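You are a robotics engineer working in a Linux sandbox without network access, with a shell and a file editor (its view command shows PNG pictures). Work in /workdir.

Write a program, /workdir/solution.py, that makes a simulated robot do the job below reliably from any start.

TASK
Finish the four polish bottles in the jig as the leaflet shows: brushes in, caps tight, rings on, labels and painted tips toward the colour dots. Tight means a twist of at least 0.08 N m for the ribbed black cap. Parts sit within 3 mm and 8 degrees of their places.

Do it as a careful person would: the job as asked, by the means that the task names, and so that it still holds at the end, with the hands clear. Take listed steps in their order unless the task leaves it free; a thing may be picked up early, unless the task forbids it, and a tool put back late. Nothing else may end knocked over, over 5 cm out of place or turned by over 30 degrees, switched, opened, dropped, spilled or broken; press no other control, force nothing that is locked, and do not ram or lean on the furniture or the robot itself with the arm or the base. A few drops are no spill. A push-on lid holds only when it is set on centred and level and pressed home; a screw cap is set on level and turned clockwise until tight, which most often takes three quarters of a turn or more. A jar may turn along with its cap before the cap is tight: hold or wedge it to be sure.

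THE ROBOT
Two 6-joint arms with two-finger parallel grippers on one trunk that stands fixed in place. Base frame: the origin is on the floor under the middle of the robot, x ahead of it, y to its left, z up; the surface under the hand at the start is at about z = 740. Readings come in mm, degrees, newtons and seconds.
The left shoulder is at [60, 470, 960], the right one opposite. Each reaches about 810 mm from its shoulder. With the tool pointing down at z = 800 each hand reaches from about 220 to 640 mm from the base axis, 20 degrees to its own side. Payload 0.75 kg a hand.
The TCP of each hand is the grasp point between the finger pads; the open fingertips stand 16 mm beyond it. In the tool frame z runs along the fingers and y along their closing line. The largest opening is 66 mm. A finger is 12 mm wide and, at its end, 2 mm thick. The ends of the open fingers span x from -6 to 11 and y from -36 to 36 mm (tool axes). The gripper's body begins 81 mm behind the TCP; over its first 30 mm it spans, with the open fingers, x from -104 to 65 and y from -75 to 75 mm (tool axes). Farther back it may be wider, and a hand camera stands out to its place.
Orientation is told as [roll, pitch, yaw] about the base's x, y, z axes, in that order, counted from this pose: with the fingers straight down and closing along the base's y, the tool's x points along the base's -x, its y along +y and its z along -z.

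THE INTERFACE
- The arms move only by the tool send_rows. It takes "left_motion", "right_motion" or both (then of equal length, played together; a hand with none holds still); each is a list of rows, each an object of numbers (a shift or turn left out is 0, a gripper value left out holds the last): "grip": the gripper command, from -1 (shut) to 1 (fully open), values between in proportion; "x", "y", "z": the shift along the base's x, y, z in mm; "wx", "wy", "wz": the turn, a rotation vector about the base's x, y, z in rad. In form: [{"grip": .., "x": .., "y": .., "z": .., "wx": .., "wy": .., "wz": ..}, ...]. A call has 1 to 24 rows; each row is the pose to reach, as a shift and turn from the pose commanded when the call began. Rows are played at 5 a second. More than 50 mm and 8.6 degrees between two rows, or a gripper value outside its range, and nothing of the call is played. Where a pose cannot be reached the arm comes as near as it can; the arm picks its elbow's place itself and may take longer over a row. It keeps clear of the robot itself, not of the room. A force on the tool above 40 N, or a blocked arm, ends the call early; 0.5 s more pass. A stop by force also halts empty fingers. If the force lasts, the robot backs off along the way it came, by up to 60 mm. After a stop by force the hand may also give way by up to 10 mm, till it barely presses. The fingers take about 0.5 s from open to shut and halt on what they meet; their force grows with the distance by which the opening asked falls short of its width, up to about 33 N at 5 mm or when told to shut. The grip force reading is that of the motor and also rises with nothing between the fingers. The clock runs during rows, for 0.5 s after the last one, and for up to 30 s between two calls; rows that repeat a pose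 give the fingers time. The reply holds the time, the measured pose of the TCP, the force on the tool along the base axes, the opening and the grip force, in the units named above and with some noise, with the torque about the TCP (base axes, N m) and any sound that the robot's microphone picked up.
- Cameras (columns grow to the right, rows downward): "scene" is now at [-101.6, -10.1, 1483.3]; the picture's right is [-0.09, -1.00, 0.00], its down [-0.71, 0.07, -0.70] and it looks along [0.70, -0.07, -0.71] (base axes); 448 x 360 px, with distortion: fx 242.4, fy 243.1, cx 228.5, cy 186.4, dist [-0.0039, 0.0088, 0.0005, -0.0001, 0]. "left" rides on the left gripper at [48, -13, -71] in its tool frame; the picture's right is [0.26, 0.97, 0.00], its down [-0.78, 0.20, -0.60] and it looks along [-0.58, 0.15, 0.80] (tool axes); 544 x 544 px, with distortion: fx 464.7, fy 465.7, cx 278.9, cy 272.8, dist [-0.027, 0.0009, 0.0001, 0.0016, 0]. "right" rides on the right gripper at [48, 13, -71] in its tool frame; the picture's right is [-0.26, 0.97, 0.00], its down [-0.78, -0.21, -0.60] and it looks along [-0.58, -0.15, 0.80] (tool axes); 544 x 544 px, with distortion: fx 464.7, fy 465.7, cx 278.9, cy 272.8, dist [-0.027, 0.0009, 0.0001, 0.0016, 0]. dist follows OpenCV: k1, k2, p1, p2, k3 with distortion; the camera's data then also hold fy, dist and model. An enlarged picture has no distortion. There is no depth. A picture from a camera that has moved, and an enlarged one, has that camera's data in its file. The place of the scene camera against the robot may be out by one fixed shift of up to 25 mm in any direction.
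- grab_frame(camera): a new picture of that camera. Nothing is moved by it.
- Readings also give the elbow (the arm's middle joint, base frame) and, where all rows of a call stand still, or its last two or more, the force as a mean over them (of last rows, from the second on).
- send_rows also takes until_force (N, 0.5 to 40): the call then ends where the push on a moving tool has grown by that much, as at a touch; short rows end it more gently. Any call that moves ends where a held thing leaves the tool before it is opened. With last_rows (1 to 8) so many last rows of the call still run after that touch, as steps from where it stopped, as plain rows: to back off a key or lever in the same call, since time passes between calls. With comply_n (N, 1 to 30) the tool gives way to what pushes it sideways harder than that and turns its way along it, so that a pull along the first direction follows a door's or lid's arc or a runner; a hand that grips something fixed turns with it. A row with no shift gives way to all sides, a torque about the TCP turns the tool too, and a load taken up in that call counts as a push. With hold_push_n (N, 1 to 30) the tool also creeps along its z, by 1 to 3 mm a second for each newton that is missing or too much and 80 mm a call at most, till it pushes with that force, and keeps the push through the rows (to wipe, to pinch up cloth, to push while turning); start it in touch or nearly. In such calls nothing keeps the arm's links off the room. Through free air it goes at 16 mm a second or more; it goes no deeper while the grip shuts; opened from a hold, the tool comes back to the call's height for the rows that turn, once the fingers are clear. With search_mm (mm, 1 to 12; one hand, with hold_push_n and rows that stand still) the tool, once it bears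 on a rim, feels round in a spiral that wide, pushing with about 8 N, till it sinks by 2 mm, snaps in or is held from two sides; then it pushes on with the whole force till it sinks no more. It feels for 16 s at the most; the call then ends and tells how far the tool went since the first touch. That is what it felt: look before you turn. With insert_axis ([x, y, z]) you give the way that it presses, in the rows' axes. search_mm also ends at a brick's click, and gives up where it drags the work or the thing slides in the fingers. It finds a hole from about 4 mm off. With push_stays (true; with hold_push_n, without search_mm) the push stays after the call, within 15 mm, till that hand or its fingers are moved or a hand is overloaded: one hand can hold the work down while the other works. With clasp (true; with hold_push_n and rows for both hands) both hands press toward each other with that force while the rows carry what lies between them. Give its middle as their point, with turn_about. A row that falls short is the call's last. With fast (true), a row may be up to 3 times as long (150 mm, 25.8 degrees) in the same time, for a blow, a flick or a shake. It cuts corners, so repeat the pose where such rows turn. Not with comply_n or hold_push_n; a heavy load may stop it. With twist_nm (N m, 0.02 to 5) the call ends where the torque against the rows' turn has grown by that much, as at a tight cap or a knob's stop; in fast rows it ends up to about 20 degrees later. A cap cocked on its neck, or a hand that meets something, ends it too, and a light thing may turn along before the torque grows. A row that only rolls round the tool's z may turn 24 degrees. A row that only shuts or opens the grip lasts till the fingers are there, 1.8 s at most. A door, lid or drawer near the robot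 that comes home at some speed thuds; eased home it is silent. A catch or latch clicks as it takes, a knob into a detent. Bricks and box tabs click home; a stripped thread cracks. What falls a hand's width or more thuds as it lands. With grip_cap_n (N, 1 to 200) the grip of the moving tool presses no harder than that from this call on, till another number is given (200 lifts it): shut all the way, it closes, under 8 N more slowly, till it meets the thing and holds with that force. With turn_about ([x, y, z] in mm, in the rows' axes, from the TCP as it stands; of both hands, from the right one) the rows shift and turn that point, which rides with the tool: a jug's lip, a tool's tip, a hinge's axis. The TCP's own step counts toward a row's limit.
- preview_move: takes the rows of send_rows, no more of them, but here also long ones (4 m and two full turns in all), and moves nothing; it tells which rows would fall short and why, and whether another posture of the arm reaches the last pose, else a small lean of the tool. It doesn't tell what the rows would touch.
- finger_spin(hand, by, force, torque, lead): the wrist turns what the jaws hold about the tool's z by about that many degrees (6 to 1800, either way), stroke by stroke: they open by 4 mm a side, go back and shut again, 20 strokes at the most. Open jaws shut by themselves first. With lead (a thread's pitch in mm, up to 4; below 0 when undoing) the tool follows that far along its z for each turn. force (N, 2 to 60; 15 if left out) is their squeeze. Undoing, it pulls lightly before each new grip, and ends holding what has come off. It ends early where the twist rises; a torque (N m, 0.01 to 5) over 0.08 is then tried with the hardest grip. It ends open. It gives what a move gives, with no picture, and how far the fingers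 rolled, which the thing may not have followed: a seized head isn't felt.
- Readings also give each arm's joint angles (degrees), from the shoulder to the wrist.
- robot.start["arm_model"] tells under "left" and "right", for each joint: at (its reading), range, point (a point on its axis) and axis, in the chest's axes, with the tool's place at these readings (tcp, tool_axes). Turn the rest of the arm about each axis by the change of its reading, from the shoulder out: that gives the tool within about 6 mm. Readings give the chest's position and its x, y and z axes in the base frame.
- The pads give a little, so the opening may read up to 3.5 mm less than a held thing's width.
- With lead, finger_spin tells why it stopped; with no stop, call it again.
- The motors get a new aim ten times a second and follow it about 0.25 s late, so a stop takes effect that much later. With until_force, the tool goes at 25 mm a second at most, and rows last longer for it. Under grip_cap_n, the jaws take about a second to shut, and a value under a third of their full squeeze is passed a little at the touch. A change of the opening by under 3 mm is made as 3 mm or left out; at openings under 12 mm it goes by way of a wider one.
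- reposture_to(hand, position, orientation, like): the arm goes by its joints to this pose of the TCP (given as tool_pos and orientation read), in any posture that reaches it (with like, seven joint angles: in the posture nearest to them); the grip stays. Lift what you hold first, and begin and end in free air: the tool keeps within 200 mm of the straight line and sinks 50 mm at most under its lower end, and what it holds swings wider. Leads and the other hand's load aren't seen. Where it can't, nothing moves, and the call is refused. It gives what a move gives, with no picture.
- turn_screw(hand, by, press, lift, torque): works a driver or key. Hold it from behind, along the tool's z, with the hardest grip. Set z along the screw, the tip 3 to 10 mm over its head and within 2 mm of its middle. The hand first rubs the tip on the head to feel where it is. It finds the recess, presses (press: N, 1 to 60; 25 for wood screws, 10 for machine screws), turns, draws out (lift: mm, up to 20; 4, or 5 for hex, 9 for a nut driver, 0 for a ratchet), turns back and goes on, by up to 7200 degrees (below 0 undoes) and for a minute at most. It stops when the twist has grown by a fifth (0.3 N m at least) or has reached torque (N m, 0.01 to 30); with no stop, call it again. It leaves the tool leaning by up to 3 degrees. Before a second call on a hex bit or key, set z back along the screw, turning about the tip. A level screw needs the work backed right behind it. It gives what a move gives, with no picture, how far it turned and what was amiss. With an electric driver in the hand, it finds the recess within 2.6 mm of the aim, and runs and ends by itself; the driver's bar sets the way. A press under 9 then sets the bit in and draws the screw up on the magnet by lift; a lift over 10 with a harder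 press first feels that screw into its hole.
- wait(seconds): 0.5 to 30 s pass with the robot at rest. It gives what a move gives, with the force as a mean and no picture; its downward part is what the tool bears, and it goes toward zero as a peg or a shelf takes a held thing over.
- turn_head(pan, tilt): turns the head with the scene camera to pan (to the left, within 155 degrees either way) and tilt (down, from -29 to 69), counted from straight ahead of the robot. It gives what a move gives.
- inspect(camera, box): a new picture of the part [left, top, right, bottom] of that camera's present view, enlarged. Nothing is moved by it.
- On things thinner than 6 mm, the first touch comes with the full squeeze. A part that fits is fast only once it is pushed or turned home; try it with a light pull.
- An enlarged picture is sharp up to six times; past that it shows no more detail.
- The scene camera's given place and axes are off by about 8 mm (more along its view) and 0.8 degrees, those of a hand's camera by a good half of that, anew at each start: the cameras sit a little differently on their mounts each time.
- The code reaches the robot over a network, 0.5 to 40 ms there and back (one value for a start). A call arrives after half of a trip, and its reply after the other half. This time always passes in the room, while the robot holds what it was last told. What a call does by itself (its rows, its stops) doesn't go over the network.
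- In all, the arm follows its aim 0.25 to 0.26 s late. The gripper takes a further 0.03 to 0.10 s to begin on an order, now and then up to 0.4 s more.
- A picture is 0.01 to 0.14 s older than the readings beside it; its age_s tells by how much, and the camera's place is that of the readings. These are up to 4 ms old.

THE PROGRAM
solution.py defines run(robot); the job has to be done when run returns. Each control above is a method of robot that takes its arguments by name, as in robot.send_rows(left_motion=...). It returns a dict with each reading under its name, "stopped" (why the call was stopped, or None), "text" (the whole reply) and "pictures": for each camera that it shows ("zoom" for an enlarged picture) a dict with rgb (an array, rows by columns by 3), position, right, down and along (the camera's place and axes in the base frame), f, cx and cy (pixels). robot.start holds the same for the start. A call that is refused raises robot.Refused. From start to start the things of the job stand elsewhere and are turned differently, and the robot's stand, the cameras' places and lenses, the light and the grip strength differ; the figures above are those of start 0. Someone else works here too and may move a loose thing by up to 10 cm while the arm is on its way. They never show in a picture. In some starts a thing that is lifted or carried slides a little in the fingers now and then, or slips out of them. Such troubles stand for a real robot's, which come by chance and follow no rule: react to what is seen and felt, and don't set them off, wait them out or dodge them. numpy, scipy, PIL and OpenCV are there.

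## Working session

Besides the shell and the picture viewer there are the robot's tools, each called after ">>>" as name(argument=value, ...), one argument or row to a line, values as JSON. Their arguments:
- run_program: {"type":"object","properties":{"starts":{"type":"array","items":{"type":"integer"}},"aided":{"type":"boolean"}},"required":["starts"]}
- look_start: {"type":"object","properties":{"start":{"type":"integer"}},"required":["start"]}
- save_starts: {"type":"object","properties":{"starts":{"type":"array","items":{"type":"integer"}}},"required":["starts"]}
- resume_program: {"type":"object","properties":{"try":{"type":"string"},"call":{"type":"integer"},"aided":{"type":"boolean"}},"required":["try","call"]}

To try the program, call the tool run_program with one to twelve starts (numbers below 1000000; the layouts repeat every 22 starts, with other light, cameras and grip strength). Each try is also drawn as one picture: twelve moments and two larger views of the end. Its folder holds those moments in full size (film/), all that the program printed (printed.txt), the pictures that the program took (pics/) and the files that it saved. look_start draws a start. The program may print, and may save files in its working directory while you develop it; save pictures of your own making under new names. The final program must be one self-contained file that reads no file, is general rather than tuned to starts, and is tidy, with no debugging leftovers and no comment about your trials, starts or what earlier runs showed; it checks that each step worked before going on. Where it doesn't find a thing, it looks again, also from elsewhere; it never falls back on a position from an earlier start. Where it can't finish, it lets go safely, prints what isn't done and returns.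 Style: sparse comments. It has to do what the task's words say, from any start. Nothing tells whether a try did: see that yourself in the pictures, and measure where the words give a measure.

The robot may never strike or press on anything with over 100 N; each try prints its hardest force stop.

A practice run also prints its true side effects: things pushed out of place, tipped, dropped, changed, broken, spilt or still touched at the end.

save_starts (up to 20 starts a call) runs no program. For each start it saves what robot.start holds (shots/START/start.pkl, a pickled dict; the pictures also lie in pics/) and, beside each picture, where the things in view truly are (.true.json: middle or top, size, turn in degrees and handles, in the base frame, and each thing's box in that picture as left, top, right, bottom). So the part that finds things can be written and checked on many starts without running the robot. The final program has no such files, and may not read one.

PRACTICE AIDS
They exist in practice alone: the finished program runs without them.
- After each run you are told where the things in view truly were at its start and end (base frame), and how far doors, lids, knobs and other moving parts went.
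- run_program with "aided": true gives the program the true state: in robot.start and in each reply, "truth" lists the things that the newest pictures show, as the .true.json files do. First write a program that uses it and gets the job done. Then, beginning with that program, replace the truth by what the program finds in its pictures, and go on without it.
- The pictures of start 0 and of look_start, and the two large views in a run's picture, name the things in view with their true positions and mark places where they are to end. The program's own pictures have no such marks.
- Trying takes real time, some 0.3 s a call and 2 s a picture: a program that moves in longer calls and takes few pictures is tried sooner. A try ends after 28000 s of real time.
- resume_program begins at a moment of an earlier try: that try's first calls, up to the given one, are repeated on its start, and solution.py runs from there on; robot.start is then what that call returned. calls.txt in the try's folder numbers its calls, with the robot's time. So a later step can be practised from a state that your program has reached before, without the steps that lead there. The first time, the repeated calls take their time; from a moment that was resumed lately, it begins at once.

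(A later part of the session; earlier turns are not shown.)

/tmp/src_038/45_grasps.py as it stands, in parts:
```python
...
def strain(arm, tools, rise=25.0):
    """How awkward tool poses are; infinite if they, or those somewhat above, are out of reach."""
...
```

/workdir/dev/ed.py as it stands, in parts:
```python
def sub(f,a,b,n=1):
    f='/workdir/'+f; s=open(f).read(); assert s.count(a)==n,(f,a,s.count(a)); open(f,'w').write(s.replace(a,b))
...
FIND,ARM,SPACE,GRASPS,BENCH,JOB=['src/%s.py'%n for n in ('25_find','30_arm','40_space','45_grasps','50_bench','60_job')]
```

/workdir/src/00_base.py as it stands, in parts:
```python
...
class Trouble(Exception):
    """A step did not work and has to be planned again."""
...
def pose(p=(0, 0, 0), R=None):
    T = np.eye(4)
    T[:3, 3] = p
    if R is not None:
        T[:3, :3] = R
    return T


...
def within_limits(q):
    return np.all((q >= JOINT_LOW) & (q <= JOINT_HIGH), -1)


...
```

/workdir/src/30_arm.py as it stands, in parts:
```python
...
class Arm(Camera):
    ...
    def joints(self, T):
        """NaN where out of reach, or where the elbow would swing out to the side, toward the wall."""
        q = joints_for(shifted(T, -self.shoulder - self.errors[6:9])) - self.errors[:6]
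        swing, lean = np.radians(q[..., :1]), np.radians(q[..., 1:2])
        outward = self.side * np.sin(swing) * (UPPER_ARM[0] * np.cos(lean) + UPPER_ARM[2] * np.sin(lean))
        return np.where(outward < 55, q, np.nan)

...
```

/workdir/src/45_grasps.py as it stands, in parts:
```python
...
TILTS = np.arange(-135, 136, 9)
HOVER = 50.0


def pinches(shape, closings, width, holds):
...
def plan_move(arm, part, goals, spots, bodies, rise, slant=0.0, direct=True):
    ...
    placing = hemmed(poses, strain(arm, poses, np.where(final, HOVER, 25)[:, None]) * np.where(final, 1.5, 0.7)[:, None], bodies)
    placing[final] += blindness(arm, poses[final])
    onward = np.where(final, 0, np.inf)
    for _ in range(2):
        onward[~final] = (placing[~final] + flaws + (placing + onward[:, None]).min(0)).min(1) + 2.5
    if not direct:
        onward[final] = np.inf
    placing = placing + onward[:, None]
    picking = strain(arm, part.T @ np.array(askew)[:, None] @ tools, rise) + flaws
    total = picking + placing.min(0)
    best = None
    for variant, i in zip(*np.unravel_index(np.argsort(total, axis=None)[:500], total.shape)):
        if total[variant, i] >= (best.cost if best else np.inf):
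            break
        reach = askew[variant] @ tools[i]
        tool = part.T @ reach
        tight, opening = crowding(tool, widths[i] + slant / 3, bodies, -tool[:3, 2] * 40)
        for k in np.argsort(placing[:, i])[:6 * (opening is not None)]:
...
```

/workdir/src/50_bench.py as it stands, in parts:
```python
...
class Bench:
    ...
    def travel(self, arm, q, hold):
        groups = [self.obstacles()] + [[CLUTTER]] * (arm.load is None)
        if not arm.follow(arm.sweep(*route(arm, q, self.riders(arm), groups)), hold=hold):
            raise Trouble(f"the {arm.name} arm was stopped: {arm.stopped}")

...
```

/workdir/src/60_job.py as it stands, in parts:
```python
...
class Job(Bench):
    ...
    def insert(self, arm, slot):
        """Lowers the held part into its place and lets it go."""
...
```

```bash
cd /workdir && cat src/50_bench.py
```

```text
# -------------------------------------------------------- looking and moving

class Part(Body):
    """A thing to be placed. It is oriented once its label or its open end is known."""

    def __init__(self, shape, T):
        super().__init__(shape, T)
        self.kind, self.colour = shape.name, shape.tone
        self.located, self.oriented = False, self.kind in ("ring", "brush")
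        self.slot, self.done, self.tries, self.grasped, self.views = None, False, 0, 0, []

    @property
    def racked(self):
        return self.kind == "brush" and self.slot is None and self.T[2, 2] > 0.9


AREA = Shape("area", [Solid(lathe((120, 0), (120, 10)))])


def shape_of(kind, slot):
    return {"bottle": bottle(COLOURS[slot]), "ring": ring(COLOURS[slot]), "cap": CAP, "brush": BRUSH}[kind]


class Bench:
    """The robot, what it knows of the things on the table, and how it gets about."""

    def __init__(self, robot):
        self.robot = robot
        self.head = Head(robot)
        self.arms = self.left, self.right = Arm(robot, "left"), Arm(robot, "right")
        self.calibration = Calibration([self.head, *self.arms])
        self.jig, self.boards, self.parts, self.fixtures = None, [], [], [STAND]
        self.limits = np.array([(200, -450), (790, 540)], float)
        self.random, self.lost, self.trouble = np.random.default_rng(0), None, None
        self.disproved, self.doubted = [], []

    def supports(self):
        return self.boards + [self.jig] * (self.jig is not None)

    def things(self, *but):
        held = [arm.load for arm in self.arms]
        return [body for body in self.supports() + self.parts if body not in (*but, *held)]

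    def obstacles(self, *but):
        return self.fixtures + self.things(*but)

    def nearer(self, at):
        return min(self.arms, key=lambda arm: norm(at - arm.shoulder))

    # ---- moving

    def riders(self, arm):
        """Points of the hand and its load."""
        load = [apply(arm.held, arm.load.shape.surface)] if arm.load else []
        return np.vstack([hand_points(arm.opening), *load])

    def travel(self, arm, q, hold):
        groups = [self.obstacles()] + [[CLUTTER]] * (arm.load is None)
        if not arm.follow(arm.sweep(*route(arm, q, self.riders(arm), groups)), hold=hold):
            raise Trouble(f"the {arm.name} arm was stopped: {arm.stopped}")

    def go(self, arm, q, hold=2):
        self.park(self.right if arm is self.left else self.left, 330)
        self.travel(arm, q, hold)

    def park(self, arm, unless_beyond=np.inf):
        T = pose((300, 450 * arm.side, 930), aim(-10 * arm.side))
        if arm.tool()[1, 3] * arm.side < unless_beyond and norm(arm.miss(T)) > 30:
            self.travel(arm, arm.joints(T), 0)

    def overlook(self, at, span):
        """A picture by the scene camera with the arms out of the way."""
        for arm in self.arms:
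            self.park(arm)
        return self.head.look(np.array(at, float), span)

    def watch(self, arm, body, earlier=(), wanted=None, distances=(170, 220, 280)):
        """Looks at a thing from a new side, if possible from one of the wanted directions."""
        q, poses, eyes = (np.concatenate(column) for column in
                          zip(*[viewpoints(arm, body.at, distance) for distance in distances]))
        toward = unit(eyes - body.at)
        cost = np.abs(angle(toward, Z) - 42) / 25 + norm(eyes - body.at) / 200 + norm(q - arm.q) / 250
        cost += 0.3 * self.random.random(len(cost))
        for view in earlier:
            cost += 2 * ramp(angle(toward, view.eye - body.at), 55, 10)
        if wanted is not None:
            cost += 3 * ramp((toward @ wanted.T).max(1), 0.6, 0.2)
        order = np.argsort(cost)[:600]
        order = order[room(poses[order], hand_points(66), self.obstacles() + [CLUTTER], 15) > 12][:60]
        if not len(order):
            raise Trouble(f"no view of the {body.shape.name}")
        points = apply(body.T, body.shape.surface[::7])
        best = min(order, key=lambda i: cost[i] + 4 * hidden(eyes[i], points, self.things(body)).mean())
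        if arm.opening < 60:
            arm.set_opening(66, 1)
        self.go(arm, q[best])
        return arm.look(body.at, body.shape.radius + 35)

    def scan(self, at):
        return self.watch(self.nearer(at), Body(AREA, pose(at)), distances=(300,))

    # ---- landmarks

    def find_jig(self, near=None):
        """Looks for the jig with the scene camera and, failing that, with the hands' cameras."""
        places = [near] * (near is not None) + [(520, 40), (350, 0), (520, 200), (520, -150)]
        last = self.jig.T if self.jig else None
        filled = [part.slot for part in self.parts if part.kind == "bottle" and part.slot is not None]
        for count, at in enumerate(places + [(260, 0), (260, -150), (260, 150), (420, 0)] * bool(self.jig)):
            at = np.r_[at, JIG_TOP]
            view = self.overlook(at, 190) if count < len(places) else self.scan(at)
            for T in [spot_jig(view)] + [last, spot_jig(view, filled=filled)] * bool(filled):
                if T is not None:
                    self.jig = self.jig or Body(JIG, T)
                    self.put_jig(T)
                    self.calibration.mark(self.jig)
                    if self.sight_jig(self.head.look(self.jig.at, 165) if count < len(places) else view, learn=True):
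                        return
            if last is not None:
                self.put_jig(last)
        raise Trouble("the jig is not in sight")

    def put_jig(self, T):
        self.jig.T = flat(*T[:2, 3], JIG_TOP, heading(T[:3, 0]))
        for part in self.parts:
            if part.slot is not None:
                part.T = self.jig.T @ part.seat

    def sight_jig(self, view, hiding=(), learn=False):
        """The fit of the jig in a picture, or None. It goes into the calibration or else into the jig's pose."""
        cov = view.camera.doubt(view.q, self.jig.at) + spread(6, 6, 1.5, 0.1, 0.1, 2)
        others = self.things(self.jig) + list(hiding)
        fit = max((Fit([view], JIG, self.jig.T, cov, others, reach, start) for start, reach in
                   ((spot_jig(view, self.jig.T, cov), 2.5), (None, 6), (None, 14))), key=lambda fit: fit.score)
        if fit.score < (0.6 if fit.count >= 40 else 0.75) or fit.count < 20:
            return None
        if learn:
            self.calibration.add(view, fit, self.jig)
        self.put_jig(self.jig.T if learn else fit.T)
        return fit

    def sight_fingers(self, arm):
        """Finds how the camera sits on the hand from where the fingers show."""
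        def worth(fit):
            points, normals, _ = outline(view, fit.shape, fit.T)
            return fit.score - sample(view.tone("black"), (view.project(points) + 5 * normals)[None]).mean()

        arm.set_opening(50)
        view = arm.look()
        shape, tool = view.screens.pop().shape, arm.tool()
        fits = [Fit([view], shape, tool, spread(6, 6, 6, 0.5, 0.5, 0.5), (), 3.5, tool @ pose(d))
                for d in grid(*[range(-12, 13, 6)] * 3)]
        fit = max((fit for fit in fits if fit.score > 0.85), key=worth, default=None)
        if fit and fit.score > 0.92:
            self.calibration.add(view, fit)
            arm.sighted = True
        arm.set_opening(66, 1)

    def calibrate(self, arm, count):
        """Looks at the jig, each time from where the arm's pose is least certain."""
        if arm.opening < 60:
            arm.set_opening(66, 1)
        for _ in range(2 * count + 1):
            options = []
            for along, distance in ((-50, 170), (50, 170), (0, 240)):
                at = apply(self.jig.T, (along, 0, 0))
                q, poses, eyes = viewpoints(arm, at, distance)
                across = np.abs(poses[:, :3, 1] @ self.jig.T[:3, 0])
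                keep = np.flatnonzero((across < 0.75) & (eyes[:, 2] > at[2] + 0.55 * distance))
                keep = self.random.permutation(keep)[:60]
                keep = keep[room(poses[keep], hand_points(66), self.obstacles() + [CLUTTER]) > 28]
                options += [(np.linalg.slogdet(arm.doubt(q[i], at))[1] - norm(q[i] - arm.q) / 150, q[i]) for i in keep]
            if not options:
                break
            self.go(arm, max(options, key=lambda option: option[0])[1])
            if not arm.sighted:
                self.sight_fingers(arm)
            count -= bool(self.sight_jig(arm.look(), learn=True))
            if count <= 0 and arm.sighted:
                break
        if count > 0:
            raise Trouble(f"the {arm.name} hand gets no good view of the jig")

    def find_board(self, shape, side):
        last = next((board for board in self.boards if board.shape is shape), None)
        if last:
            fit = Fit([self.overlook(last.at, 160)], shape, last.T, spread(4, 4, 2, 0.3, 0.3, 1), [self.jig], 3)
            if fit.score > 0.45 and norm(gap(fit.T, last.T)) < 8:
                return last
        for at, span in (((580, 290 * side), 200), ((520, 250 * side), 260), ((640, 330 * side), 260)):
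            fit = spot_board(self.overlook((*at, TABLE), span), shape, [self.jig], last)
            if fit:
                view = self.head.look(fit.T[:3, 3], 160)
                fit = Fit([view], shape, fit.T, spread(8, 8, 4, 0.5, 0.5, 2), [self.jig], 5)
                board = Body(shape, flat(*fit.T[:2, 3], TABLE + 8, heading(fit.T[:3, 0])))
                self.calibration.mark(board)
                self.calibration.add(view, fit, board)
                return board
        if not last:
            raise Trouble("a board is not in sight")
        return last

    def find_boards(self):
        """Finds the two boards and, from them, the leaflet behind, the other job to the right and the wall."""
        self.boards = [self.find_board(BOTTLE_BOARD, 1), self.find_board(BRUSH_BOARD, -1)]
        rack = self.boards[1]
        self.parts = [part for part in self.parts if not part.racked]
        self.parts += [Part(BRUSH, pose(at)) for at in racked_brushes(self.head.look(rack.at, 160), rack.T)]
        if len(self.fixtures) == 1:
            (back, left), right = self.boards[0].at[:2] + (164, 30), rack.at[1] - 205
            leaflet = np.vstack([grid((back, 950), (-700, left), (TABLE,)), grid((back + 130, 950), (-700, left), (1000,))])
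            self.fixtures += [Body(Shape("fixture", [Solid(leaflet)]), np.eye(4)),
                              fixture((200, 800), (-700, right - 15), (700, 830)),
                              fixture((-200, 950), (left + 285, 900), (700, 1400))]
            self.limits = np.array([(120, right), (back + 40, left + 260)])

    def sight_boards(self, view):
        """Corrects the boards, and the loose things around them, by the edges in a close picture."""
        for board in self.boards:
            fit = max((Fit([view], board.shape, board.T, spread(5, 5, 1, 0.2, 0.2, 1), self.things(board), reach)
                       for reach in (4, 10)), key=lambda fit: fit.score)
            if fit.score > 0.6 and fit.count >= 14:
                change = flat(*fit.T[:2, 3], board.at[2], heading(fit.T[:3, 0])) @ inv(board.T)
                for body in [part for part in self.parts if part.slot is None and norm(part.at - board.at) < 200] + [board]:
                    body.T = change @ body.T

    # ---- parts

    def seek(self, view, shape, most):
        """Adds things of that shape where the picture has patches of its tone that nothing known accounts for."""
        tried, found = [], []
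        thick = int(10 * view.scale(view.on_level(view.size / 2, TABLE))) if shape is CAP else 1
        tone, least, largest, span = ("black", 12, 130, 0) if shape is BRUSH else (shape.tone, 110, 5000, 24)
        for _ in range(most):
            known = [apply(body.T, solid.points) for body in self.parts for solid in body.shape.solids
                     if tone in (solid.tone, "black")]
            known += [apply(self.jig.T, mark.points) for mark in JIG.marks[1:]]
            uv, area = view.blobs(tone, 12, known, thick)
            places = view.on_level(uv, TABLE + 18)
            size = area / view.scale(places) ** 2
            inside = np.all((places[:, :2] > self.limits[0]) & (places[:, :2] < self.limits[1]), 1)
            for place in places[inside & (size > least) & (size < largest)]:
                if all(norm(place - other) > 4 for other, _ in tried):
                    tried.append((place, detect([view], shape, place, span, self.things(), self.supports())))
            fits = [fit for _, fit in tried if fit and fit.score > 0.5 and fit.count > 25
                    and all(norm(fit.T[:3, 3] - part.at) > 15 for part in self.parts + self.disproved
                            if (part.kind, part.colour) == (shape.name, shape.tone))]
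            if not fits:
                break
            found.append(Part(shape, max(fits, key=lambda fit: fit.score).T))
            self.parts.append(found[-1])
        return found

    def missing(self, kind=None):
        """Shapes of the things not yet found, with their numbers."""
        wanted = [(shape_of(kind, slot), 1) for kind in ("bottle", "ring") for slot in range(4)]
        wanted += [(CAP, 4), (BRUSH, 4)]
        counts = [(shape, count - sum((part.kind, part.colour) == (shape.name, shape.tone) for part in self.parts))
                  for shape, count in wanted]
        return [(shape, count) for shape, count in counts if count > 0 and kind in (None, shape.name)]

    def survey(self, kind=None):
        """Looks over the table till all the things, or those of one kind, are found."""
        self.find_boards()
        left, right = (board.at[:2] for board in self.boards)
        tiles = [left, right - (40, 20), (560, 30), (340, -230), (340, 270), (320, 20), (660, -260), (600, 430)]
        for at in [self.lost] * (self.lost is not None) + tiles:
            wanted = self.missing(kind)
            view = wanted and self.overlook((*at, TABLE + 15), 165)
            for shape, count in wanted:
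                self.seek(view, shape, count)
        for board, kinds in zip(self.boards, (("bottle", "ring"), ("cap",))):
            wanted = [(shape, count) for shape, count in self.missing(kind) if shape.name in kinds]
            view = wanted and self.scan(board.at)
            for shape, count in wanted:
                self.seek(view, shape, count)

    def search(self, kind):
        """Looks for things of one kind with the hands' cameras, first around the place where one was lost."""
        places = grid((230, 370, 510, 650), range(-350, 491, 140), [TABLE + 10])
        if self.lost is not None:
            places = np.vstack([np.r_[self.lost, TABLE + 10], places[np.argsort(norm(places[:, :2] - self.lost))]])
        wanted = self.missing(kind)
        for at in places:
            view = self.scan(at)
            if any([self.seek(view, shape, count) for shape, count in wanted]):
                return

    def reconsider(self, kind):
        """Looks once more, also at the places where a close look has found nothing."""
        self.disproved = []
        self.survey(kind)

    def locate(self, part):
        """Measures a loose part from two or more sides, till its label or its open end is known."""
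        arm, shape, views = self.nearer(part.at), part.shape, []
        others, signs, fit = self.things(part), np.zeros(4), None
        for _ in range(4):
            wanted = None
            if not part.oriented and fit:
                wanted = (np.array([-quarter(part.T, k)[:3, 1] for k in range(4) if signs[k] > -0.5])
                          if part.kind == "bottle" else np.outer((-1, 1), part.T[:3, 2]))
                if len(views) >= 2 and wanted[:, 2].max() < -0.5:
                    break
            views.insert(0, self.watch(arm, part, views, wanted))
            self.sight_boards(views[0])
            span = 8 if fit else 16
            fit = (detect_racked(views, part.at, span, self.boards[1]) if part.racked
                   else detect(views, shape, part.at, span, others, self.supports(), [part.T]))
            if not fit or fit.score < 0.4:
                fit = None
                if len(views) >= 2:
                    break
                continue
            if part.racked:
                step = fit.T[:3, 3] - part.at
                for body in [self.boards[1]] + [other for other in self.parts if other.racked]:
                    body.T = shifted(body.T, step * (1, 1, 0))
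            part.T, part.oriented = fit.T, part.kind in ("ring", "brush")
            signs = self.orient(part, views, fit.poses)
            if len(views) >= 2 and part.oriented and fit.score > 0.6:
                break
        if not fit or fit.score < 0.5:
            self.parts.remove(part)
            self.disproved.append(part)
            self.lost = part.at[:2]
            raise Trouble(f"the {part.kind} is not where it was seen")
        part.located, part.views = True, views

    def orient(self, part, views, poses):
        """Turns the part's frame to where the pictures show the label or the open end."""
        others = self.things(part)
        if part.kind == "cap":
            signs = sum(bore_signs(view, T, others) for view, T in zip(views, poses))
            part.oriented = abs(signs[0] - signs[1]) > 0.6
            part.T = turned_over(part.T) if signs[1] > signs[0] + 0.1 else part.T
        elif part.kind == "bottle":
            signs = sum(label_signs(view, T, part.colour, others) for view, T in zip(views, poses))
            best, second = np.sort(signs)[:-3:-1]
            part.oriented = best - second > 0.6 and best > -0.3
            if part.oriented:
                part.T = quarter(part.T, signs.argmax())
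        else:
            return None
        return signs
```

```bash
cd /workdir && sed -n 1,300p src/60_job.py
```

```text
# ----------------------------------------------------------------- the job

STEPS = ("bottle", "brush", "cap", "ring")
TIGHT = 0.08
THREAD = 8.0
SHORTFALLS = {"bottle": 4.0, "brush": 4.0, "cap": 9.0, "ring": 32.0}
SNAGS = {"bottle": (0, 0), "brush": (0, 0), "cap": (3, 10), "ring": (12, 41)}
STROKES = {"bottle": POCKET_DEPTH, "brush": 39.0, "cap": 18.0, "ring": 38.0}
ENDS = {"bottle": -24.0, "brush": -26.0, "cap": -18.0, "ring": -5.0}


def lift_of(part):
    """How far a part has to rise before it is free."""
    return 52.0 if part.racked or (part.kind == "ring" and part.at[2] > JIG_TOP + 12) else 25.0


def leans(part):
    return part.kind == "cap" and 0.2 < abs(part.T[2, 2]) < 0.95


class Job(Bench):
    def prepare(self):
        self.find_jig()
        for arm in self.arms:
            self.calibrate(arm, 3)
        self.survey()

    def bring_jig(self):
        """Draws the jig to where the arms can work upright over it."""
        pulls = 0
        while remoteness(state_of(self.jig.T)) > (20 if pulls else 30) and pulls < 7:
            slots = [slot for slot in range(4) if all(part.slot != slot for part in self.parts)]
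            loose = [body for body in self.things(self.jig) if getattr(body, "slot", None) is None]
            number, slot, end = plan_pull(self.jig.T, slots, loose + [STAND])
            self.pull(self.arms[number], slot, end)
            pulls += 1
        if pulls:
            for arm in self.arms:
                self.calibrate(arm, 3)

    def pull(self, arm, slot, end):
        """Hooks the shut fingers into a pocket and draws it to a point."""
        def hook(at, z):
            out = at - arm.shoulder[:2]
            R = aim(heading(out), np.degrees(np.arcsin(np.clip((norm(out) - 570) / 200, 0, 0.6))))
            return pose(np.r_[at, z] - R @ (PAD[0], 0, 12), R)

        self.go(arm, arm.joints(hook(apply(self.jig.T, POCKETS[slot])[:2], JIG_TOP + 55)))
        seen = self.sight_jig(arm.look())
        if not seen:
            self.find_jig(self.jig.at[:2])
            return self.calibrate(arm, 2)
        start, top = apply(seen.T, POCKETS[slot])[:2], apply(seen.T, POCKETS[slot])[2]
        arm.set_opening(0, 2)
        arm.line(hook(start, top + 22), 12)
        arm.settle(hook(start, top + 12), within=2)
        arm.line(hook(start, top - 7), 6)
        if arm.miss(hook(start, top - 7))[2] > -6:
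            end = end + unit(end - start) * 11
            for at in np.linspace(start, end, int(norm(end - start) / 30) + 2)[1:]:
                step = arm.miss(hook(at, top - 7))
                step[2] = max(0.7 * step[2], min(arm.push() - 8, 0))
                if norm(step[:2]) > 55 or not arm.nudge(step, rows=4):
                    break
            arm.nudge(np.r_[unit(start - end) * 8, 0, 0, 0, 0])
        arm.slack, arm.order = np.zeros(6), arm.nominal(arm.q + sag(arm.q))
        arm.follow(arm.sweep(raised(arm, arm.q, 60)))
        arm.set_opening(66, 0)
        self.find_jig(dragged(state_of(self.jig.T)[None], POCKETS[[slot]], end[None], 95)[-1, 0, :2])

    # ---- taking a part

    def spots(self, arm, part):
        """Free places on the table where the arm can change its grasp."""
        places = grid(range(270, 421, 25), np.arange(190, 431, 25) * arm.side, [TABLE + 4])
        places = places[np.abs(norm((places - arm.shoulder)[:, :2]) - 375) < 45]
        free = distances(places, self.obstacles(part), 95, -np.inf)
        free += 40 * (part.grasped > 2) * self.random.random(len(free))
        first = free.argmax()
        second = np.argmax(free - 30 * ramp(norm(places - places[first]), 90, 30))
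        return places[[first, second], :2]

    def goals(self, kind, slot, base=None):
        """The poses in which a part counts as placed."""
        if base is None:
            base = self.jig.T @ pose(BOTTLE_SEATS[slot])
        spins = around(15) if kind in ("brush", "cap") else [0]
        return np.array([flat(*base[:2, 3], base[2, 3] + SEATS[kind], heading(self.jig.T[:3, 0]) + spin) for spin in spins])

    def placed(self, kind, slot):
        return next((part for part in self.parts if (part.kind, part.slot) == (kind, slot)), None)

    def plan(self, part, slot, direct=True):
        goals = self.goals(part.kind, slot)
        if not part.oriented:
            goals = np.array([quarter(goals[0], k) for k in range(4)])
        for slant in (0, 10, 20):
            moves = [plan_move(arm, part, goals, self.spots(arm, part), self.obstacles(part), lift_of(part), slant,
                               direct and part.oriented)
                     for arm in self.arms if norm(part.at - arm.shoulder) < 800]
            if any(moves):
                return min(filter(None, moves), key=lambda move: move.cost)
        part.located = False
        raise Trouble(f"no way to grasp the {part.kind}")

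    def faces_front(self, view, part, T):
        """Whether nothing in a picture speaks against the label being on the -y side."""
        signs = label_signs(view, T, part.colour, self.things(part))
        return signs[0] > signs[1:].max() - 0.5

    def grasp(self, part, move):
        arm = move.arm
        stand_off = part.T @ move.reach @ pose(Z * -45)
        wide = room(stand_off[None], hand_points(66), self.obstacles())[0] > 12
        if abs(arm.opening - (66 if wide else move.opening)) > 3:
            arm.set_opening(66 if wide else move.opening, 1)
        self.go(arm, arm.joints(stand_off))
        view = arm.look(part.at, part.shape.radius + 25)
        level = levelled(part.shape, part.T, 2) is not None
        cov = spread(5, 5, 2.5, *[0.7 if level else 4] * 2, 5)
        fit = max((Fit([view] + part.views, part.shape, part.T, cov, self.things(part), reach) for reach in (2.5, 6)),
                  key=lambda fit: fit.score)
        if not fit.count or fit.scores[0] < (0.4 if part.kind == "brush" else 0.5):
            part.located = False
            raise Trouble(f"the {part.kind} has moved")
        part.T = fit.T
        if part.kind == "bottle" and part.oriented and not self.faces_front(view, part, fit.T):
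            part.located = part.oriented = False
            raise Trouble("the label is on another side")
        tool = part.T @ move.reach
        if abs(arm.opening - move.opening) > 3:
            arm.set_opening(move.opening, 1)
        arm.line(tool @ pose(Z * -32), 12, hold=0)
        arm.settle(tool @ pose(Z * -26), onward=tool[:3, 2], within=1.2, tries=3)
        part.located, part.views = False, []
        if not arm.line(tool, 6, free=False):
            raise Trouble("the hand met something")
        for _ in range(2):
            miss = arm.miss(tool)
            if abs(miss[2]) > 1.5 or norm(miss[:2]) > 2.5:
                arm.nudge(np.r_[np.clip(miss[:3], -5, 5) * 0.8, 0, 0, 0])
        before = arm.tool()
        arm.set_opening(0, 3)
        if abs(arm.opening - move.width + 1) > 3.5:
            raise Trouble(f"the fingers missed the {part.kind}")
        arm.load, arm.held = part, inv(move.grasp)
        part.grasped += 1
        arm.held[[0, 2], 3] += apply(inv(before), part.at)[[0, 2]] - inv(move.reach)[[0, 2], 3]

    def lift(self, arm, height):
        up = arm.tool(raised(arm, arm.q, height))
        if not arm.line(up, 8):
            raise Trouble(f"the {arm.name} arm was stopped: {arm.stopped}")

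    def sight_load(self, arm, view, tool=None):
        """Measures how the part sits in the fingers, in which it may have slid or swung."""
        def fit_from(step, reach):
            fit = Fit([view], part.shape, tool @ moved(arm.held, step, PAD), axes @ spread(3, 0.5, 3, 1.5, 6, 1.5) @ axes.T,
                      (), reach)
            fit.worth = fit.score * (fit.count >= 28) - 0.05 * any(step) - abs(step[4]) / 500
            return fit

        part, tool = arm.load, arm.tool() if tool is None else tool
        axes = block_diag(tool[:3, :3], tool[:3, :3])
        steps = np.vstack([grid([0], [0], [0], [0], range(-77, 78, 7), [0]), np.c_[circle(7, 0, 6)[:, [0, 2, 1]], np.zeros((6, 3))]])
        fit = max([fit_from(np.zeros(6), 2)] + [fit_from(step, 4.5) for step in steps], key=lambda fit: fit.worth)
        if fit.worth < (0.6 if part.kind == "brush" else 0.45):
            return None
        arm.held = inv(tool) @ fit.T
        return fit

    def show_load(self, arm):
        """Turns the side of the fingers to the scene camera and measures the load in its picture."""
        at = np.array([380, 150 * arm.side, 930])
        tools, sight = poses_from(at, POSTURES), unit(self.head.place(None)[:3, 3] - at) @ POSTURES
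        costs = strain(arm, tools) - 6 * np.abs(sight[:, 1]) + 10 * ramp(sight[:, 2], -0.35, -0.6)
        self.go(arm, arm.joints(tools[costs.argmin()]))
        view = self.head.look(at, 70)
        hand = Fit([view], fingers(arm.opening), arm.tool(), spread(4, 4, 4, 0.7, 0.7, 0.7), (), 8)
        view.screens = [Body(hand.shape, hand.T)]
        return hand.score > 0.5 and self.sight_load(arm, view, hand.T)

    # ---- putting it down

    def lower(self, arm, T, point, beyond=2.0, press=6.0):
        """Goes down till a little beyond a pose or till it bears on something; tells how far it fell short."""
        for count in range(24):
            miss, push = arm.miss(T, point), arm.push()
            if miss[2] > beyond or push > press or (push > 2 and arm.force[2] > 14):
                break
            step = min(np.clip(-miss[2] / 2, 2.5, 4 + 2 * count), press + 2 - push) + max(-push, 0) / 2
            if not arm.nudge(np.r_[miss[:2] * 0.5 * (push < 3), -step, miss[3:] * 0.3], point, int(step / 3) + 1):
                break
        return -arm.miss(T, point)[2]

    def let_go(self, arm):
        part = arm.load
        part.T, arm.load = arm.tool() @ arm.held, None
        arm.nudge(np.r_[0, 0, max(arm.push(), 0) + 3, 0, 0, 0])
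        arm.set_opening(arm.opening + 13, 2)
        self.lift(arm, 45)

    def easiest(self, arm, targets):
        """That one of the poses to which the held part is brought most easily."""
        tools = targets @ inv(arm.held)
        costs = strain(arm, tools) + np.minimum(strain(arm, tools, HOVER), 20)
        if np.isinf(costs.min(initial=np.inf)):
            raise Trouble(f"the {arm.load.kind} cannot be put there with this grasp")
        best = np.argsort(costs)[:8]
        return targets[min(best, key=lambda i: costs[i] / 2 + min(crowding(tools[i], arm.opening - 5, self.obstacles(), Z * 40)[0], 9))]

    def set_down(self, arm, target=None):
        part = arm.load
        if target is None:
            spots, R = self.spots(arm, part), (arm.tool() @ arm.held)[:3, :3]
            targets = stages(part, spots)
            if np.isinf(strain(arm, targets @ inv(arm.held)).min()):
                targets = np.array([resting(part, spot, turn(Z * yaw) @ R) for spot in spots for yaw in around(18)])
            target = self.easiest(arm, targets)
        self.go(arm, arm.joints(shifted(target @ inv(arm.held), Z * 25)))
        self.sight_load(arm, arm.look())
        tool = target @ inv(arm.held)
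        arm.line(shifted(tool, Z * 7))
        self.lower(arm, tool, arm.held[:3, 3], 3, 4)
        self.let_go(arm)
        R = frame_with_z(target[:3, 2] * (1, 1, 0) + X / 10, Z) if part.kind == "brush" else target[:3, :3]
        part.T = resting(part, part.at[:2], R)
        part.located = part.oriented and part.kind != "brush"

    def sight_stack(self, view, slot, hiding=()):
        """The pose that a picture gives to the place of a slot's bottle, or None."""
        seen = self.sight_jig(view, hiding)
        if not seen:
            return None
        base = self.placed("bottle", slot)
        if not base:
            return seen.T @ pose(BOTTLE_SEATS[slot])
        others = self.things(base) + list(hiding)
        fit = Fit([view], base.shape, seen.T @ base.seat, spread(1, 1, 0.3, 0.3, 0.3, 2.5), others, 2.5)
        return fit.T if fit.score > 0.5 else seen.T @ base.seat

    def outlook(self, arm, gate, slot):
        """Joint angles near a pose at which the slot and enough of the jig show past the fingers and their load."""
        own = np.vstack([circle(r, z, 8, POCKETS[slot]) for r, z in ((15, 20), (6, 32), (20, 0))])
        marks = apply(self.jig.T, np.vstack([own] + [mark.points for mark in JIG.marks]))
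        shifts = np.vstack([Z * 8] + [circle(r, z, 8) for r, z in ((22, 12), (44, 18), (44, 45), (70, 45))])
        tools = poses_from(gate[:3, 3] + shifts, gate[:3, :3])
        q, costs = arm.joints(tools), norm(shifts) / 200
        costs += 5 * ramp(room(tools, self.riders(arm), self.obstacles()), 8, 4) + 10 * ~within_limits(q)
        for i, tool in enumerate(tools):
            screens = [Body(fingers(arm.opening), tool), Body(arm.load.shape, tool @ arm.held), STAND]
            shown = np.all(np.abs(arm.pixel(apply(arm.tool() @ inv(tool), marks)) / arm.size - 0.5) < 0.5, 1)
            shown &= ~hidden(apply(tool, arm.mount()[:3, 3]), marks, screens)
            costs[i] += 1 - shown[:len(own)].mean() + ramp(shown[len(own):].sum(), 130, 50)
        return q[costs.argmin()]

    def rock(self, arm, T, point):
        """Keeps a light push on a part that has snagged and works it sideways till it sinks on."""
        back = unit(arm.miss(T, point)[:2])
        aside = back[::-1] * (1, -1)
        for step in (back * 6, aside * 5, aside * -10, aside * 5 - back * 11, back * 5):
            before = arm.miss(T, point)[2]
            arm.nudge(np.r_[step, arm.push() - 5, 0, 0, 0], point, 3)
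            if arm.miss(T, point)[2] > before + 2:
                return True
        return False

    def take_aim(self, arm, slot, above):
        """Brings the held part near its place and measures both; tells the tool pose that seats it."""
        part, shown = arm.load, False
        for _ in range(3):
            held, target = arm.held, self.easiest(arm, self.goals(part.kind, slot))
            self.go(arm, self.outlook(arm, shifted(target @ inv(held), above), slot))
            view = arm.look()
            if not (self.sight_load(arm, view) or shown):
                shown = True
                self.show_load(arm)
            elif norm(gap(arm.held, held)[3:]) < 8:
                load = Body(part.shape, arm.tool() @ arm.held)
                base = self.sight_stack(view, slot, [load])
                if base is None:
                    raise Trouble("the jig has moved")
                goals = self.goals(part.kind, slot, base)
                return goals[np.argmax(goals[:, :3, 0] @ load.T[:3, 0])] @ inv(arm.held)
        raise Trouble(f"the {part.kind} does not stay put in the fingers")

    def leave(self, arm, slot):
        """Lets go of a part that is in its place."""
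        arm.load.slot, arm.load.seat = slot, inv(self.jig.T) @ self.goals(arm.load.kind, slot)[0]
        self.let_go(arm)
        self.put_jig(self.jig.T)

    def twirl(self, arm, slot):
        """Turns a ring on its bottle till its tip points the right way."""
        for _ in range(2):
            by = wrap(heading(self.jig.T[:3, 0]) - heading((arm.tool() @ arm.held)[:3, 0]))
            arm.nudge(np.r_[0, 0, 0, Z * by], arm.held[:3, 3], int(abs(by) / 5) + 1)
        self.leave(arm, slot)
```

```bash
cd /workdir && sed -n 300,560p src/60_job.py
```

```text
        self.leave(arm, slot)

    def insert(self, arm, slot):
        """Lowers the held part into its place and lets it go."""
        part, kind = arm.load, arm.load.kind
        above = Z * (STROKES[kind] + 4)
        for _ in range(3):
            tool = self.take_aim(arm, slot, above)
            point = apply(arm.held, Z * ENDS[kind])
            arm.line(shifted(tool, above + Z * 10), hold=0)
            arm.settle(shifted(tool, above), point)
            short = self.lower(arm, tool, point)
            for _ in range(3):
                if SNAGS[kind][0] < short < SNAGS[kind][1] and not arm.dropped():
                    self.rock(arm, tool, point)
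                    short = self.lower(arm, tool, point)
            if short < SHORTFALLS[kind] or arm.dropped():
                return self.leave(arm, slot)
            arm.line(shifted(tool, above + Z * 10))
        raise Trouble(f"the {kind} does not go in")

    def sight_seated(self, view, part, goal):
        """The fit of a part at its place; a ring may point any way."""
        tries = [(goal, reach) for reach in (2, 5)]
        tries += [(goal @ pose(R=turn(Z * spin)), 3) for spin in around(12) if part.kind == "ring"]
        cov = spread(1, 1, 3, 3, 3, 12 if part.kind == "ring" else 3)
        return max((Fit([view], part.shape, T, cov, self.things(part), reach) for T, reach in tries),
                   key=lambda fit: fit.evidence if part.kind == "ring" else fit.score)

    def confirm(self, part):
        """Looks whether a part sits in its place and faces the right way; if not, it counts as loose again."""
        arm, views, sightings = self.nearer(part.at), [], []
        front = None if part.kind == "brush" else -self.jig.T[None, :3, 1]
        for _ in range(3):
            views.append(self.watch(arm, part, views, front))
            base = self.sight_stack(views[-1], part.slot)
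            if base is None:
                continue
            goal = self.goals(part.kind, part.slot, base)[0]
            fit = self.sight_seated(views[-1], part, goal)
            sightings.append((fit, views[-1]))
            off, turn_known = gap(fit.T, goal), fit.cov[5, 5] < 2
            if (fit.score > 0.55 and norm(off[:3]) < 2.3 and norm(off[3:5]) < 6
                    and (part.kind == "brush" or (turn_known and abs(off[5]) < 4))
                    and (part.kind != "bottle" or self.faces_front(views[-1], part, fit.T))):
                part.done = True
                return
        if not sightings:
            raise Trouble("the jig has moved")
        fit, view = max(sightings, key=lambda sighting: sighting[0].evidence)
        if fit.score < 0.55 or part.kind == "brush":
            self.doubt(part)
        level = levelled(part.shape, fit.T)
        part.slot, part.T, part.views = None, fit.T if level is None else level, [view]
        part.located = part.oriented = part.kind == "ring"
        raise Trouble(f"the {part.kind} does not sit right")

    def doubt(self, part):
        """Looks elsewhere for a part that does not show in its place. If it is not found, it gets another check."""
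        self.parts.remove(part)
        self.lost, part.tries, known = part.at[:2], part.tries + 1, list(self.parts)
        self.survey(part.kind)
        for other in [other for other in self.parts if other not in known and not other.racked]:
            self.attempt(self.locate, other)
        (self.parts if self.missing(part.kind) and part.tries < 3 else self.doubted).append(part)
        raise Trouble(f"the {part.kind} does not show in its place")

    # ---- screwing the caps down

    def sight_cap(self, view, cap):
        """The place of a cap's bottle in a picture and the pose of the cap, which may be cocked."""
        base = self.sight_stack(view, cap.slot)
        if base is None:
            raise Trouble("the jig has moved")
        at = base[:3, 3]
        guesses = [pose(at + Z * height) for height in (31, 38)]
        guesses += [moved(pose(at + Z * (39 + lean / 4)), np.r_[0, 0, 0, axis], at + Z * (21 + lean / 4))
                    for lean in (11, 21, 31) for axis in circle(lean, 0, 3 + lean // 2)]
        fits = [Fit([view], CAP, T, spread(1, 1, 3, 4, 4, 1), self.things(cap), 3) for T in guesses]
        fit = max(fits, key=lambda fit: fit.score - angle(fit.T[:3, 2], Z) / 250)
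        if fit.score < 0.45:
            self.doubt(cap)
        return at, fit.T

    def grip_cap(self, arm, at, roll):
        """Rolls the open fingers back and shuts them on the cap."""
        arm.set_opening(36, 2)
        arm.roll(roll - arm.q[5])
        arm.nudge(np.r_[(at - apply(arm.tool(), Z * 8)) * 0.7, 0, 0, 0])
        arm.set_opening(0, 3)
        if abs(arm.opening - 19) > 3:
            raise Trouble("the fingers missed the cap")

    def stroke(self, arm, idle):
        """Turns the cap till the wrist's range ends or the twist rises; tells the second highest rise."""
        rises = []
        while arm.q[5] < (160 if rises else 140) and len(rises) < 7:
            if not arm.roll(6 if rises else 16, sink=0 if rises else 0.15):
                raise Trouble(f"the {arm.name} arm was stopped: {arm.stopped}")
            rise = arm.twist - np.median(idle)
            if rises or rise > 1.3 * TIGHT:
                rises.append(rise)
            else:
                idle.append(arm.twist)
        return sorted(rises + [0.0, 0.0])[-2]

    def screw(self, arm, at):
        """Straightens the cap with two pinches and turns it till the fingers slide on it; tells the twist."""
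        idle, twists = [], [0.0]
        for _ in range(5):
            arm.roll(6)
            idle.append(arm.twist)
        for roll in (20, -70):
            self.grip_cap(arm, at, roll)
        for _ in range(7):
            self.grip_cap(arm, at, -158)
            twists.append(self.stroke(arm, idle))
            if max(twists) > 2 * TIGHT or np.sum(np.array(twists) > TIGHT) == 3:
                break
        arm.set_opening(36, 2)
        return max(twists)

    def tighten(self, cap):
        arm = self.nearer(cap.at)
        axes = aim(heading(cap.at - arm.shoulder), 0, 30 * cap.tries)
        arm.set_opening(66, 1)
        self.go(arm, arm.joints(pose(cap.at + Z * 58, axes)))
        base, seen = self.sight_cap(arm.look(), cap)
        at, cocked = base + Z * 41, angle(seen[:3, 2], Z) > 12
        if cocked:
            axes = turn(Z * wrap(heading(seen[:3, 2]) - heading(axes[:, 1]), 180)) @ axes
            arm.line(pose(at + Z * 50, axes))
        arm.settle(pose(at + Z * 38, axes), Z * 8, within=1.0)
        if not arm.line(pose(at + Z * 8, axes), 6, free=False):
            raise Trouble("the hand met something")
        if cocked:
            arm.set_opening(22, 3)
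        twist = self.screw(arm, at)
        self.lift(arm, 50)
        base, seen = self.sight_cap(self.watch(arm, cap), cap)
        if twist < 1.5 * TIGHT or seen[2, 3] - base[2] > 34:
            raise Trouble("the cap is not tight")
        cap.done, cap.seat = True, shifted(cap.seat, -Z * THREAD)
        self.put_jig(self.jig.T)

    # ---- the whole job

    def fetch(self, kind, slot):
        """A loose part for a slot; if none is known, it is looked for."""
        tone = shape_of(kind, slot).tone
        for look in (None, self.survey, self.search, self.reconsider):
            if look:
                look(kind)
            loose = [part for part in self.parts if (part.kind, part.colour, part.slot) == (kind, tone, None)]
            if loose:
                return min(loose, key=lambda part: (part.tries, norm(part.at - self.nearer(part.at).shoulder)))
        self.parts += [part for part in self.doubted if (part.kind, part.slot) == (kind, slot)][-1:]
        raise Trouble(f"no {kind} is in sight")

    def advance(self, kind, slot):
        """Does the next thing that brings a part to its place."""
        part = self.placed(kind, slot)
        if part:
            return self.tighten(part) if kind == "cap" else self.confirm(part)
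        arm = next((arm for arm in self.arms if arm.load), None)
        if arm:
            arm.load.tries += 1
            if arm.load.oriented and arm.load.tries % 3:
                return self.insert(arm, slot)
            arm.load.oriented = False
            return self.set_down(arm)
        part = self.fetch(kind, slot)
        part.tries += 1
        if not part.located:
            self.locate(part)
        move = self.plan(part, slot)
        seated = kind == "ring" and move.final and norm(part.at - move.target[:3, 3]) < 8
        if seated:
            move.reach, move.grasp = shifted(move.reach, Z * 2.5), shifted(move.grasp, Z * 2.5)
        self.grasp(part, move)
        part.tries = 0
        if seated:
            return self.twirl(move.arm, slot)
        self.lift(move.arm, lift_of(part))
        return self.insert(move.arm, slot) if move.final else self.set_down(move.arm, move.target)

    def secure(self, cap):
        """Moves a cap that leans on the rack to the bare table, before a jog can make it roll away."""
        self.locate(cap)
        if leans(cap):
            move = self.plan(cap, 0, direct=False)
            self.grasp(cap, move)
            self.lift(move.arm, lift_of(cap))
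            self.set_down(move.arm, move.target)

    def recover(self):
        """Gets the hands free and up, and finds the jig and what has slipped out."""
        fallen = []
        for arm in self.arms:
            if arm.dropped():
                self.lost = (arm.tool() @ arm.held)[:2, 3]
                fallen.append(arm.load.kind)
                self.parts.remove(arm.load)
                arm.load = None
            if not arm.load and 3 < arm.opening < 56 and arm.grip < -0.9:
                arm.set_opening(arm.opening + 10)
            if arm.tool()[2, 3] < TABLE + 110:
                arm.line(arm.tool(raised(arm, arm.q, 55)))
        before = self.jig.T
        self.find_jig(self.jig.at[:2])
        for kind in fallen:
            self.survey(kind)
        if norm(gap(self.jig.T, before)) > 15 and not any(arm.load for arm in self.arms):
            self.bring_jig()

    def attempt(self, action, *arguments):
        try:
            action(*arguments)
            return True
        except Trouble as trouble:
            self.trouble = trouble
            return False

    def finished(self, kind, slot):
        return getattr(self.placed(kind, slot), "done", False)

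    def work(self):
        if not (any(self.attempt(self.prepare) for _ in range(3)) and any(self.attempt(self.bring_jig) for _ in range(4))):
            return
        for cap in list(filter(leans, self.parts)):
            if not self.attempt(self.secure, cap):
                self.attempt(self.recover)
                self.empty_hands()
        slots = list(range(4))
        for kind in STEPS:
            tries, slot = dict.fromkeys(slots, 0), None
            while pending := [slot for slot in slots if not self.finished(kind, slot) and tries[slot] < 24]:
                if slot not in pending or not (self.placed(kind, slot) or any(arm.load for arm in self.arms)):
                    slot = min(pending, key=lambda slot: tries[slot] // 3)
                tries[slot] += 1
                if not self.attempt(self.advance, kind, slot):
                    tries[slot] += 1
                    any(self.attempt(self.recover) for _ in range(3))
            self.empty_hands()
            slots = [slot for slot in slots if self.finished(kind, slot)]

    def empty_hands(self):
        for arm in self.arms:
            for _ in range(3):
                if arm.load and not self.attempt(self.set_down, arm):
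                    self.attempt(self.recover)


def run(robot):
    job = Job(robot)
    job.work()
    job.empty_hands()
    for arm in job.arms:
        job.attempt(job.park, arm)
    undone = [f"{kind} of the {COLOURS[slot]} place" for kind in STEPS for slot in range(4) if not job.finished(kind, slot)]
    print(f"Not done ({job.trouble}): {', '.join(undone)}." if undone else "All four bottles are finished.")
```

```bash
cd /workdir && cat dev/ed.py && cat > dev/e1.py <<'EOF'
import sys; sys.path.insert(0,'dev')
from ed import *
sub(GRASPS, "HOVER = 50.0\n", "HOVER = 50.0\nSTAND_OFF = pose(Z * -45)\n")
sub(GRASPS, """    picking = strain(arm, part.T @ np.array(askew)[:, None] @ tools, rise) + flaws
""", """    poses = part.T @ np.array(askew)[:, None] @ tools
    picking = np.where(within_limits(arm.joints(poses @ STAND_OFF)), strain(arm, poses, rise) + flaws, np.inf)
""")
sub(JOB, "part.T @ move.reach @ pose(Z * -45)", "part.T @ move.reach @ STAND_OFF")
sub(BENCH, """    def travel(self, arm, q, hold):
""", """    def travel(self, arm, q, hold):
        if not np.isfinite(q).all():
            raise Trouble("out of reach")
""")
EOF
python3 dev/e1.py && cat dev/log.py | sed -n 1,200p
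```

```text
def sub(f,a,b,n=1):
    f='/workdir/'+f; s=open(f).read(); assert s.count(a)==n,(f,a,s.count(a)); open(f,'w').write(s.replace(a,b))
def span(f,a,z,b):
    f='/workdir/'+f; s=open(f).read(); i=s.index(a); j=s.index(z,i+1) if z else len(s); open(f,'w').write(s[:i]+b+s[j:])
FIND,ARM,SPACE,GRASPS,BENCH,JOB=['src/%s.py'%n for n in ('25_find','30_arm','40_space','45_grasps','50_bench','60_job')]
import pickle, time, traceback, json, sys
np.set_printoptions(precision=2, suppress=True, linewidth=200)
LOG = dict(views=[], truth={}, n=0, t=0)
_out = open('log.txt', 'w')
_t0 = time.time()
def say(*a):
    print(f"[{LOG['n']} {LOG['t']:.0f}s v{len(LOG['views'])}]", *a, file=_out); _out.flush()
class Proxy:
    def __init__(s, robot):
        s.robot = robot; s.start = robot.start; s.Refused = robot.Refused; s.note(robot.start)
    def note(s, r):
        LOG['t'] = r.get('t', LOG['t'])
        if 'truth' in r: LOG['last'] = r['truth']
    def __getattr__(s, name):
        def call(**k):
            r = getattr(s.robot, name)(**k); LOG['n'] += 1; s.note(r)
            if name == 'send_rows': LOG.setdefault('moves', []).append((LOG['n'], {a: (b[-1] if a.endswith('motion') else b) for a, b in k.items()}, {a: b for a, b in r.items() if a not in ('pictures', 'text', 'truth')}))
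            if r.get('stopped'): say('stopped:', r['stopped'])
            for l in r.get('text', '').splitlines():
                if 'sound' in l.lower() or 'hear' in l.lower(): say('text:', l[:200])
            return r
        return call
_look = Camera.look
def look(self, *a, **k):
    v = _look(self, *a, **k); v.n = len(LOG['views'])
    d = dict(n=LOG['n'], cam=self.name, q=self.q, f=v.f, c=v.centre, T=v.T, opening=getattr(self, 'opening', None),
             tool=self.tool() if self.name != 'scene' else None, tag=sys._getframe(1).f_code.co_name, truth=LOG.get('last'), balance=self.balance)
    LOG['views'].append(d)
    return v
Camera.look = look
def record(view, f):
    if f is not None and f.count and hasattr(view, 'n'):
        m = f.source == 0; LOG['views'][view.n].setdefault('fits', []).append((f.shape.name, np.float32(view.project(f.points[m])), np.float32(f.good[m]), f.score))
_Fit = Fit.__init__
def _fit(self, views, *a, **k):
    _Fit(self, views, *a, **k)
    if sys._getframe(1).f_code.co_name not in ('at_rest', '<listcomp>', 'spot_board', 'fit_from', 'fit_at'): record(views[0], self)
Fit.__init__ = _fit
_detect = detect
def detect(views, *a, **k):
    f = _detect(views, *a, **k); record(views[0], f); return f
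class _P(pickle.Pickler):
    def persistent_id(s, o):
        if isinstance(o, Proxy): return 'robot'
        if isinstance(o, (type, Shape)):
            for k, v in globals().items():
                if v is o and k[0] != '_' and (isinstance(o, Shape) or o.__module__ == Body.__module__): return k
        if isinstance(o, View): return 'none'
class _U(pickle.Unpickler):
    def persistent_load(s, k): return s.robot if k == 'robot' else None if k == 'none' else globals()[k]
def save(B, name, quiet=False):
    with open(f"state_{LOG['n']}.pkl", 'wb') as f: _P(f).dump(B)
    if not quiet: say('==', name, 'real %.0f' % (time.time() - _t0)); dump()
def dump(): pickle.dump(LOG, open('log.pkl', 'wb'))
def restore(robot):
    """Resumes from the checkpoint named in dev/resume.txt if the robot's clock has run."""
    if robot.start['t'] < 1: return None
    run, n = open('/workdir/dev/resume.txt').read().split()
    u = _U(open(f'/workdir/runs/{run}/state_{n}.pkl', 'rb')); u.robot = robot; B = u.load(); LOG['n'] = int(n)
    for arm in B.arms: arm.read(robot.start)
    return B
```

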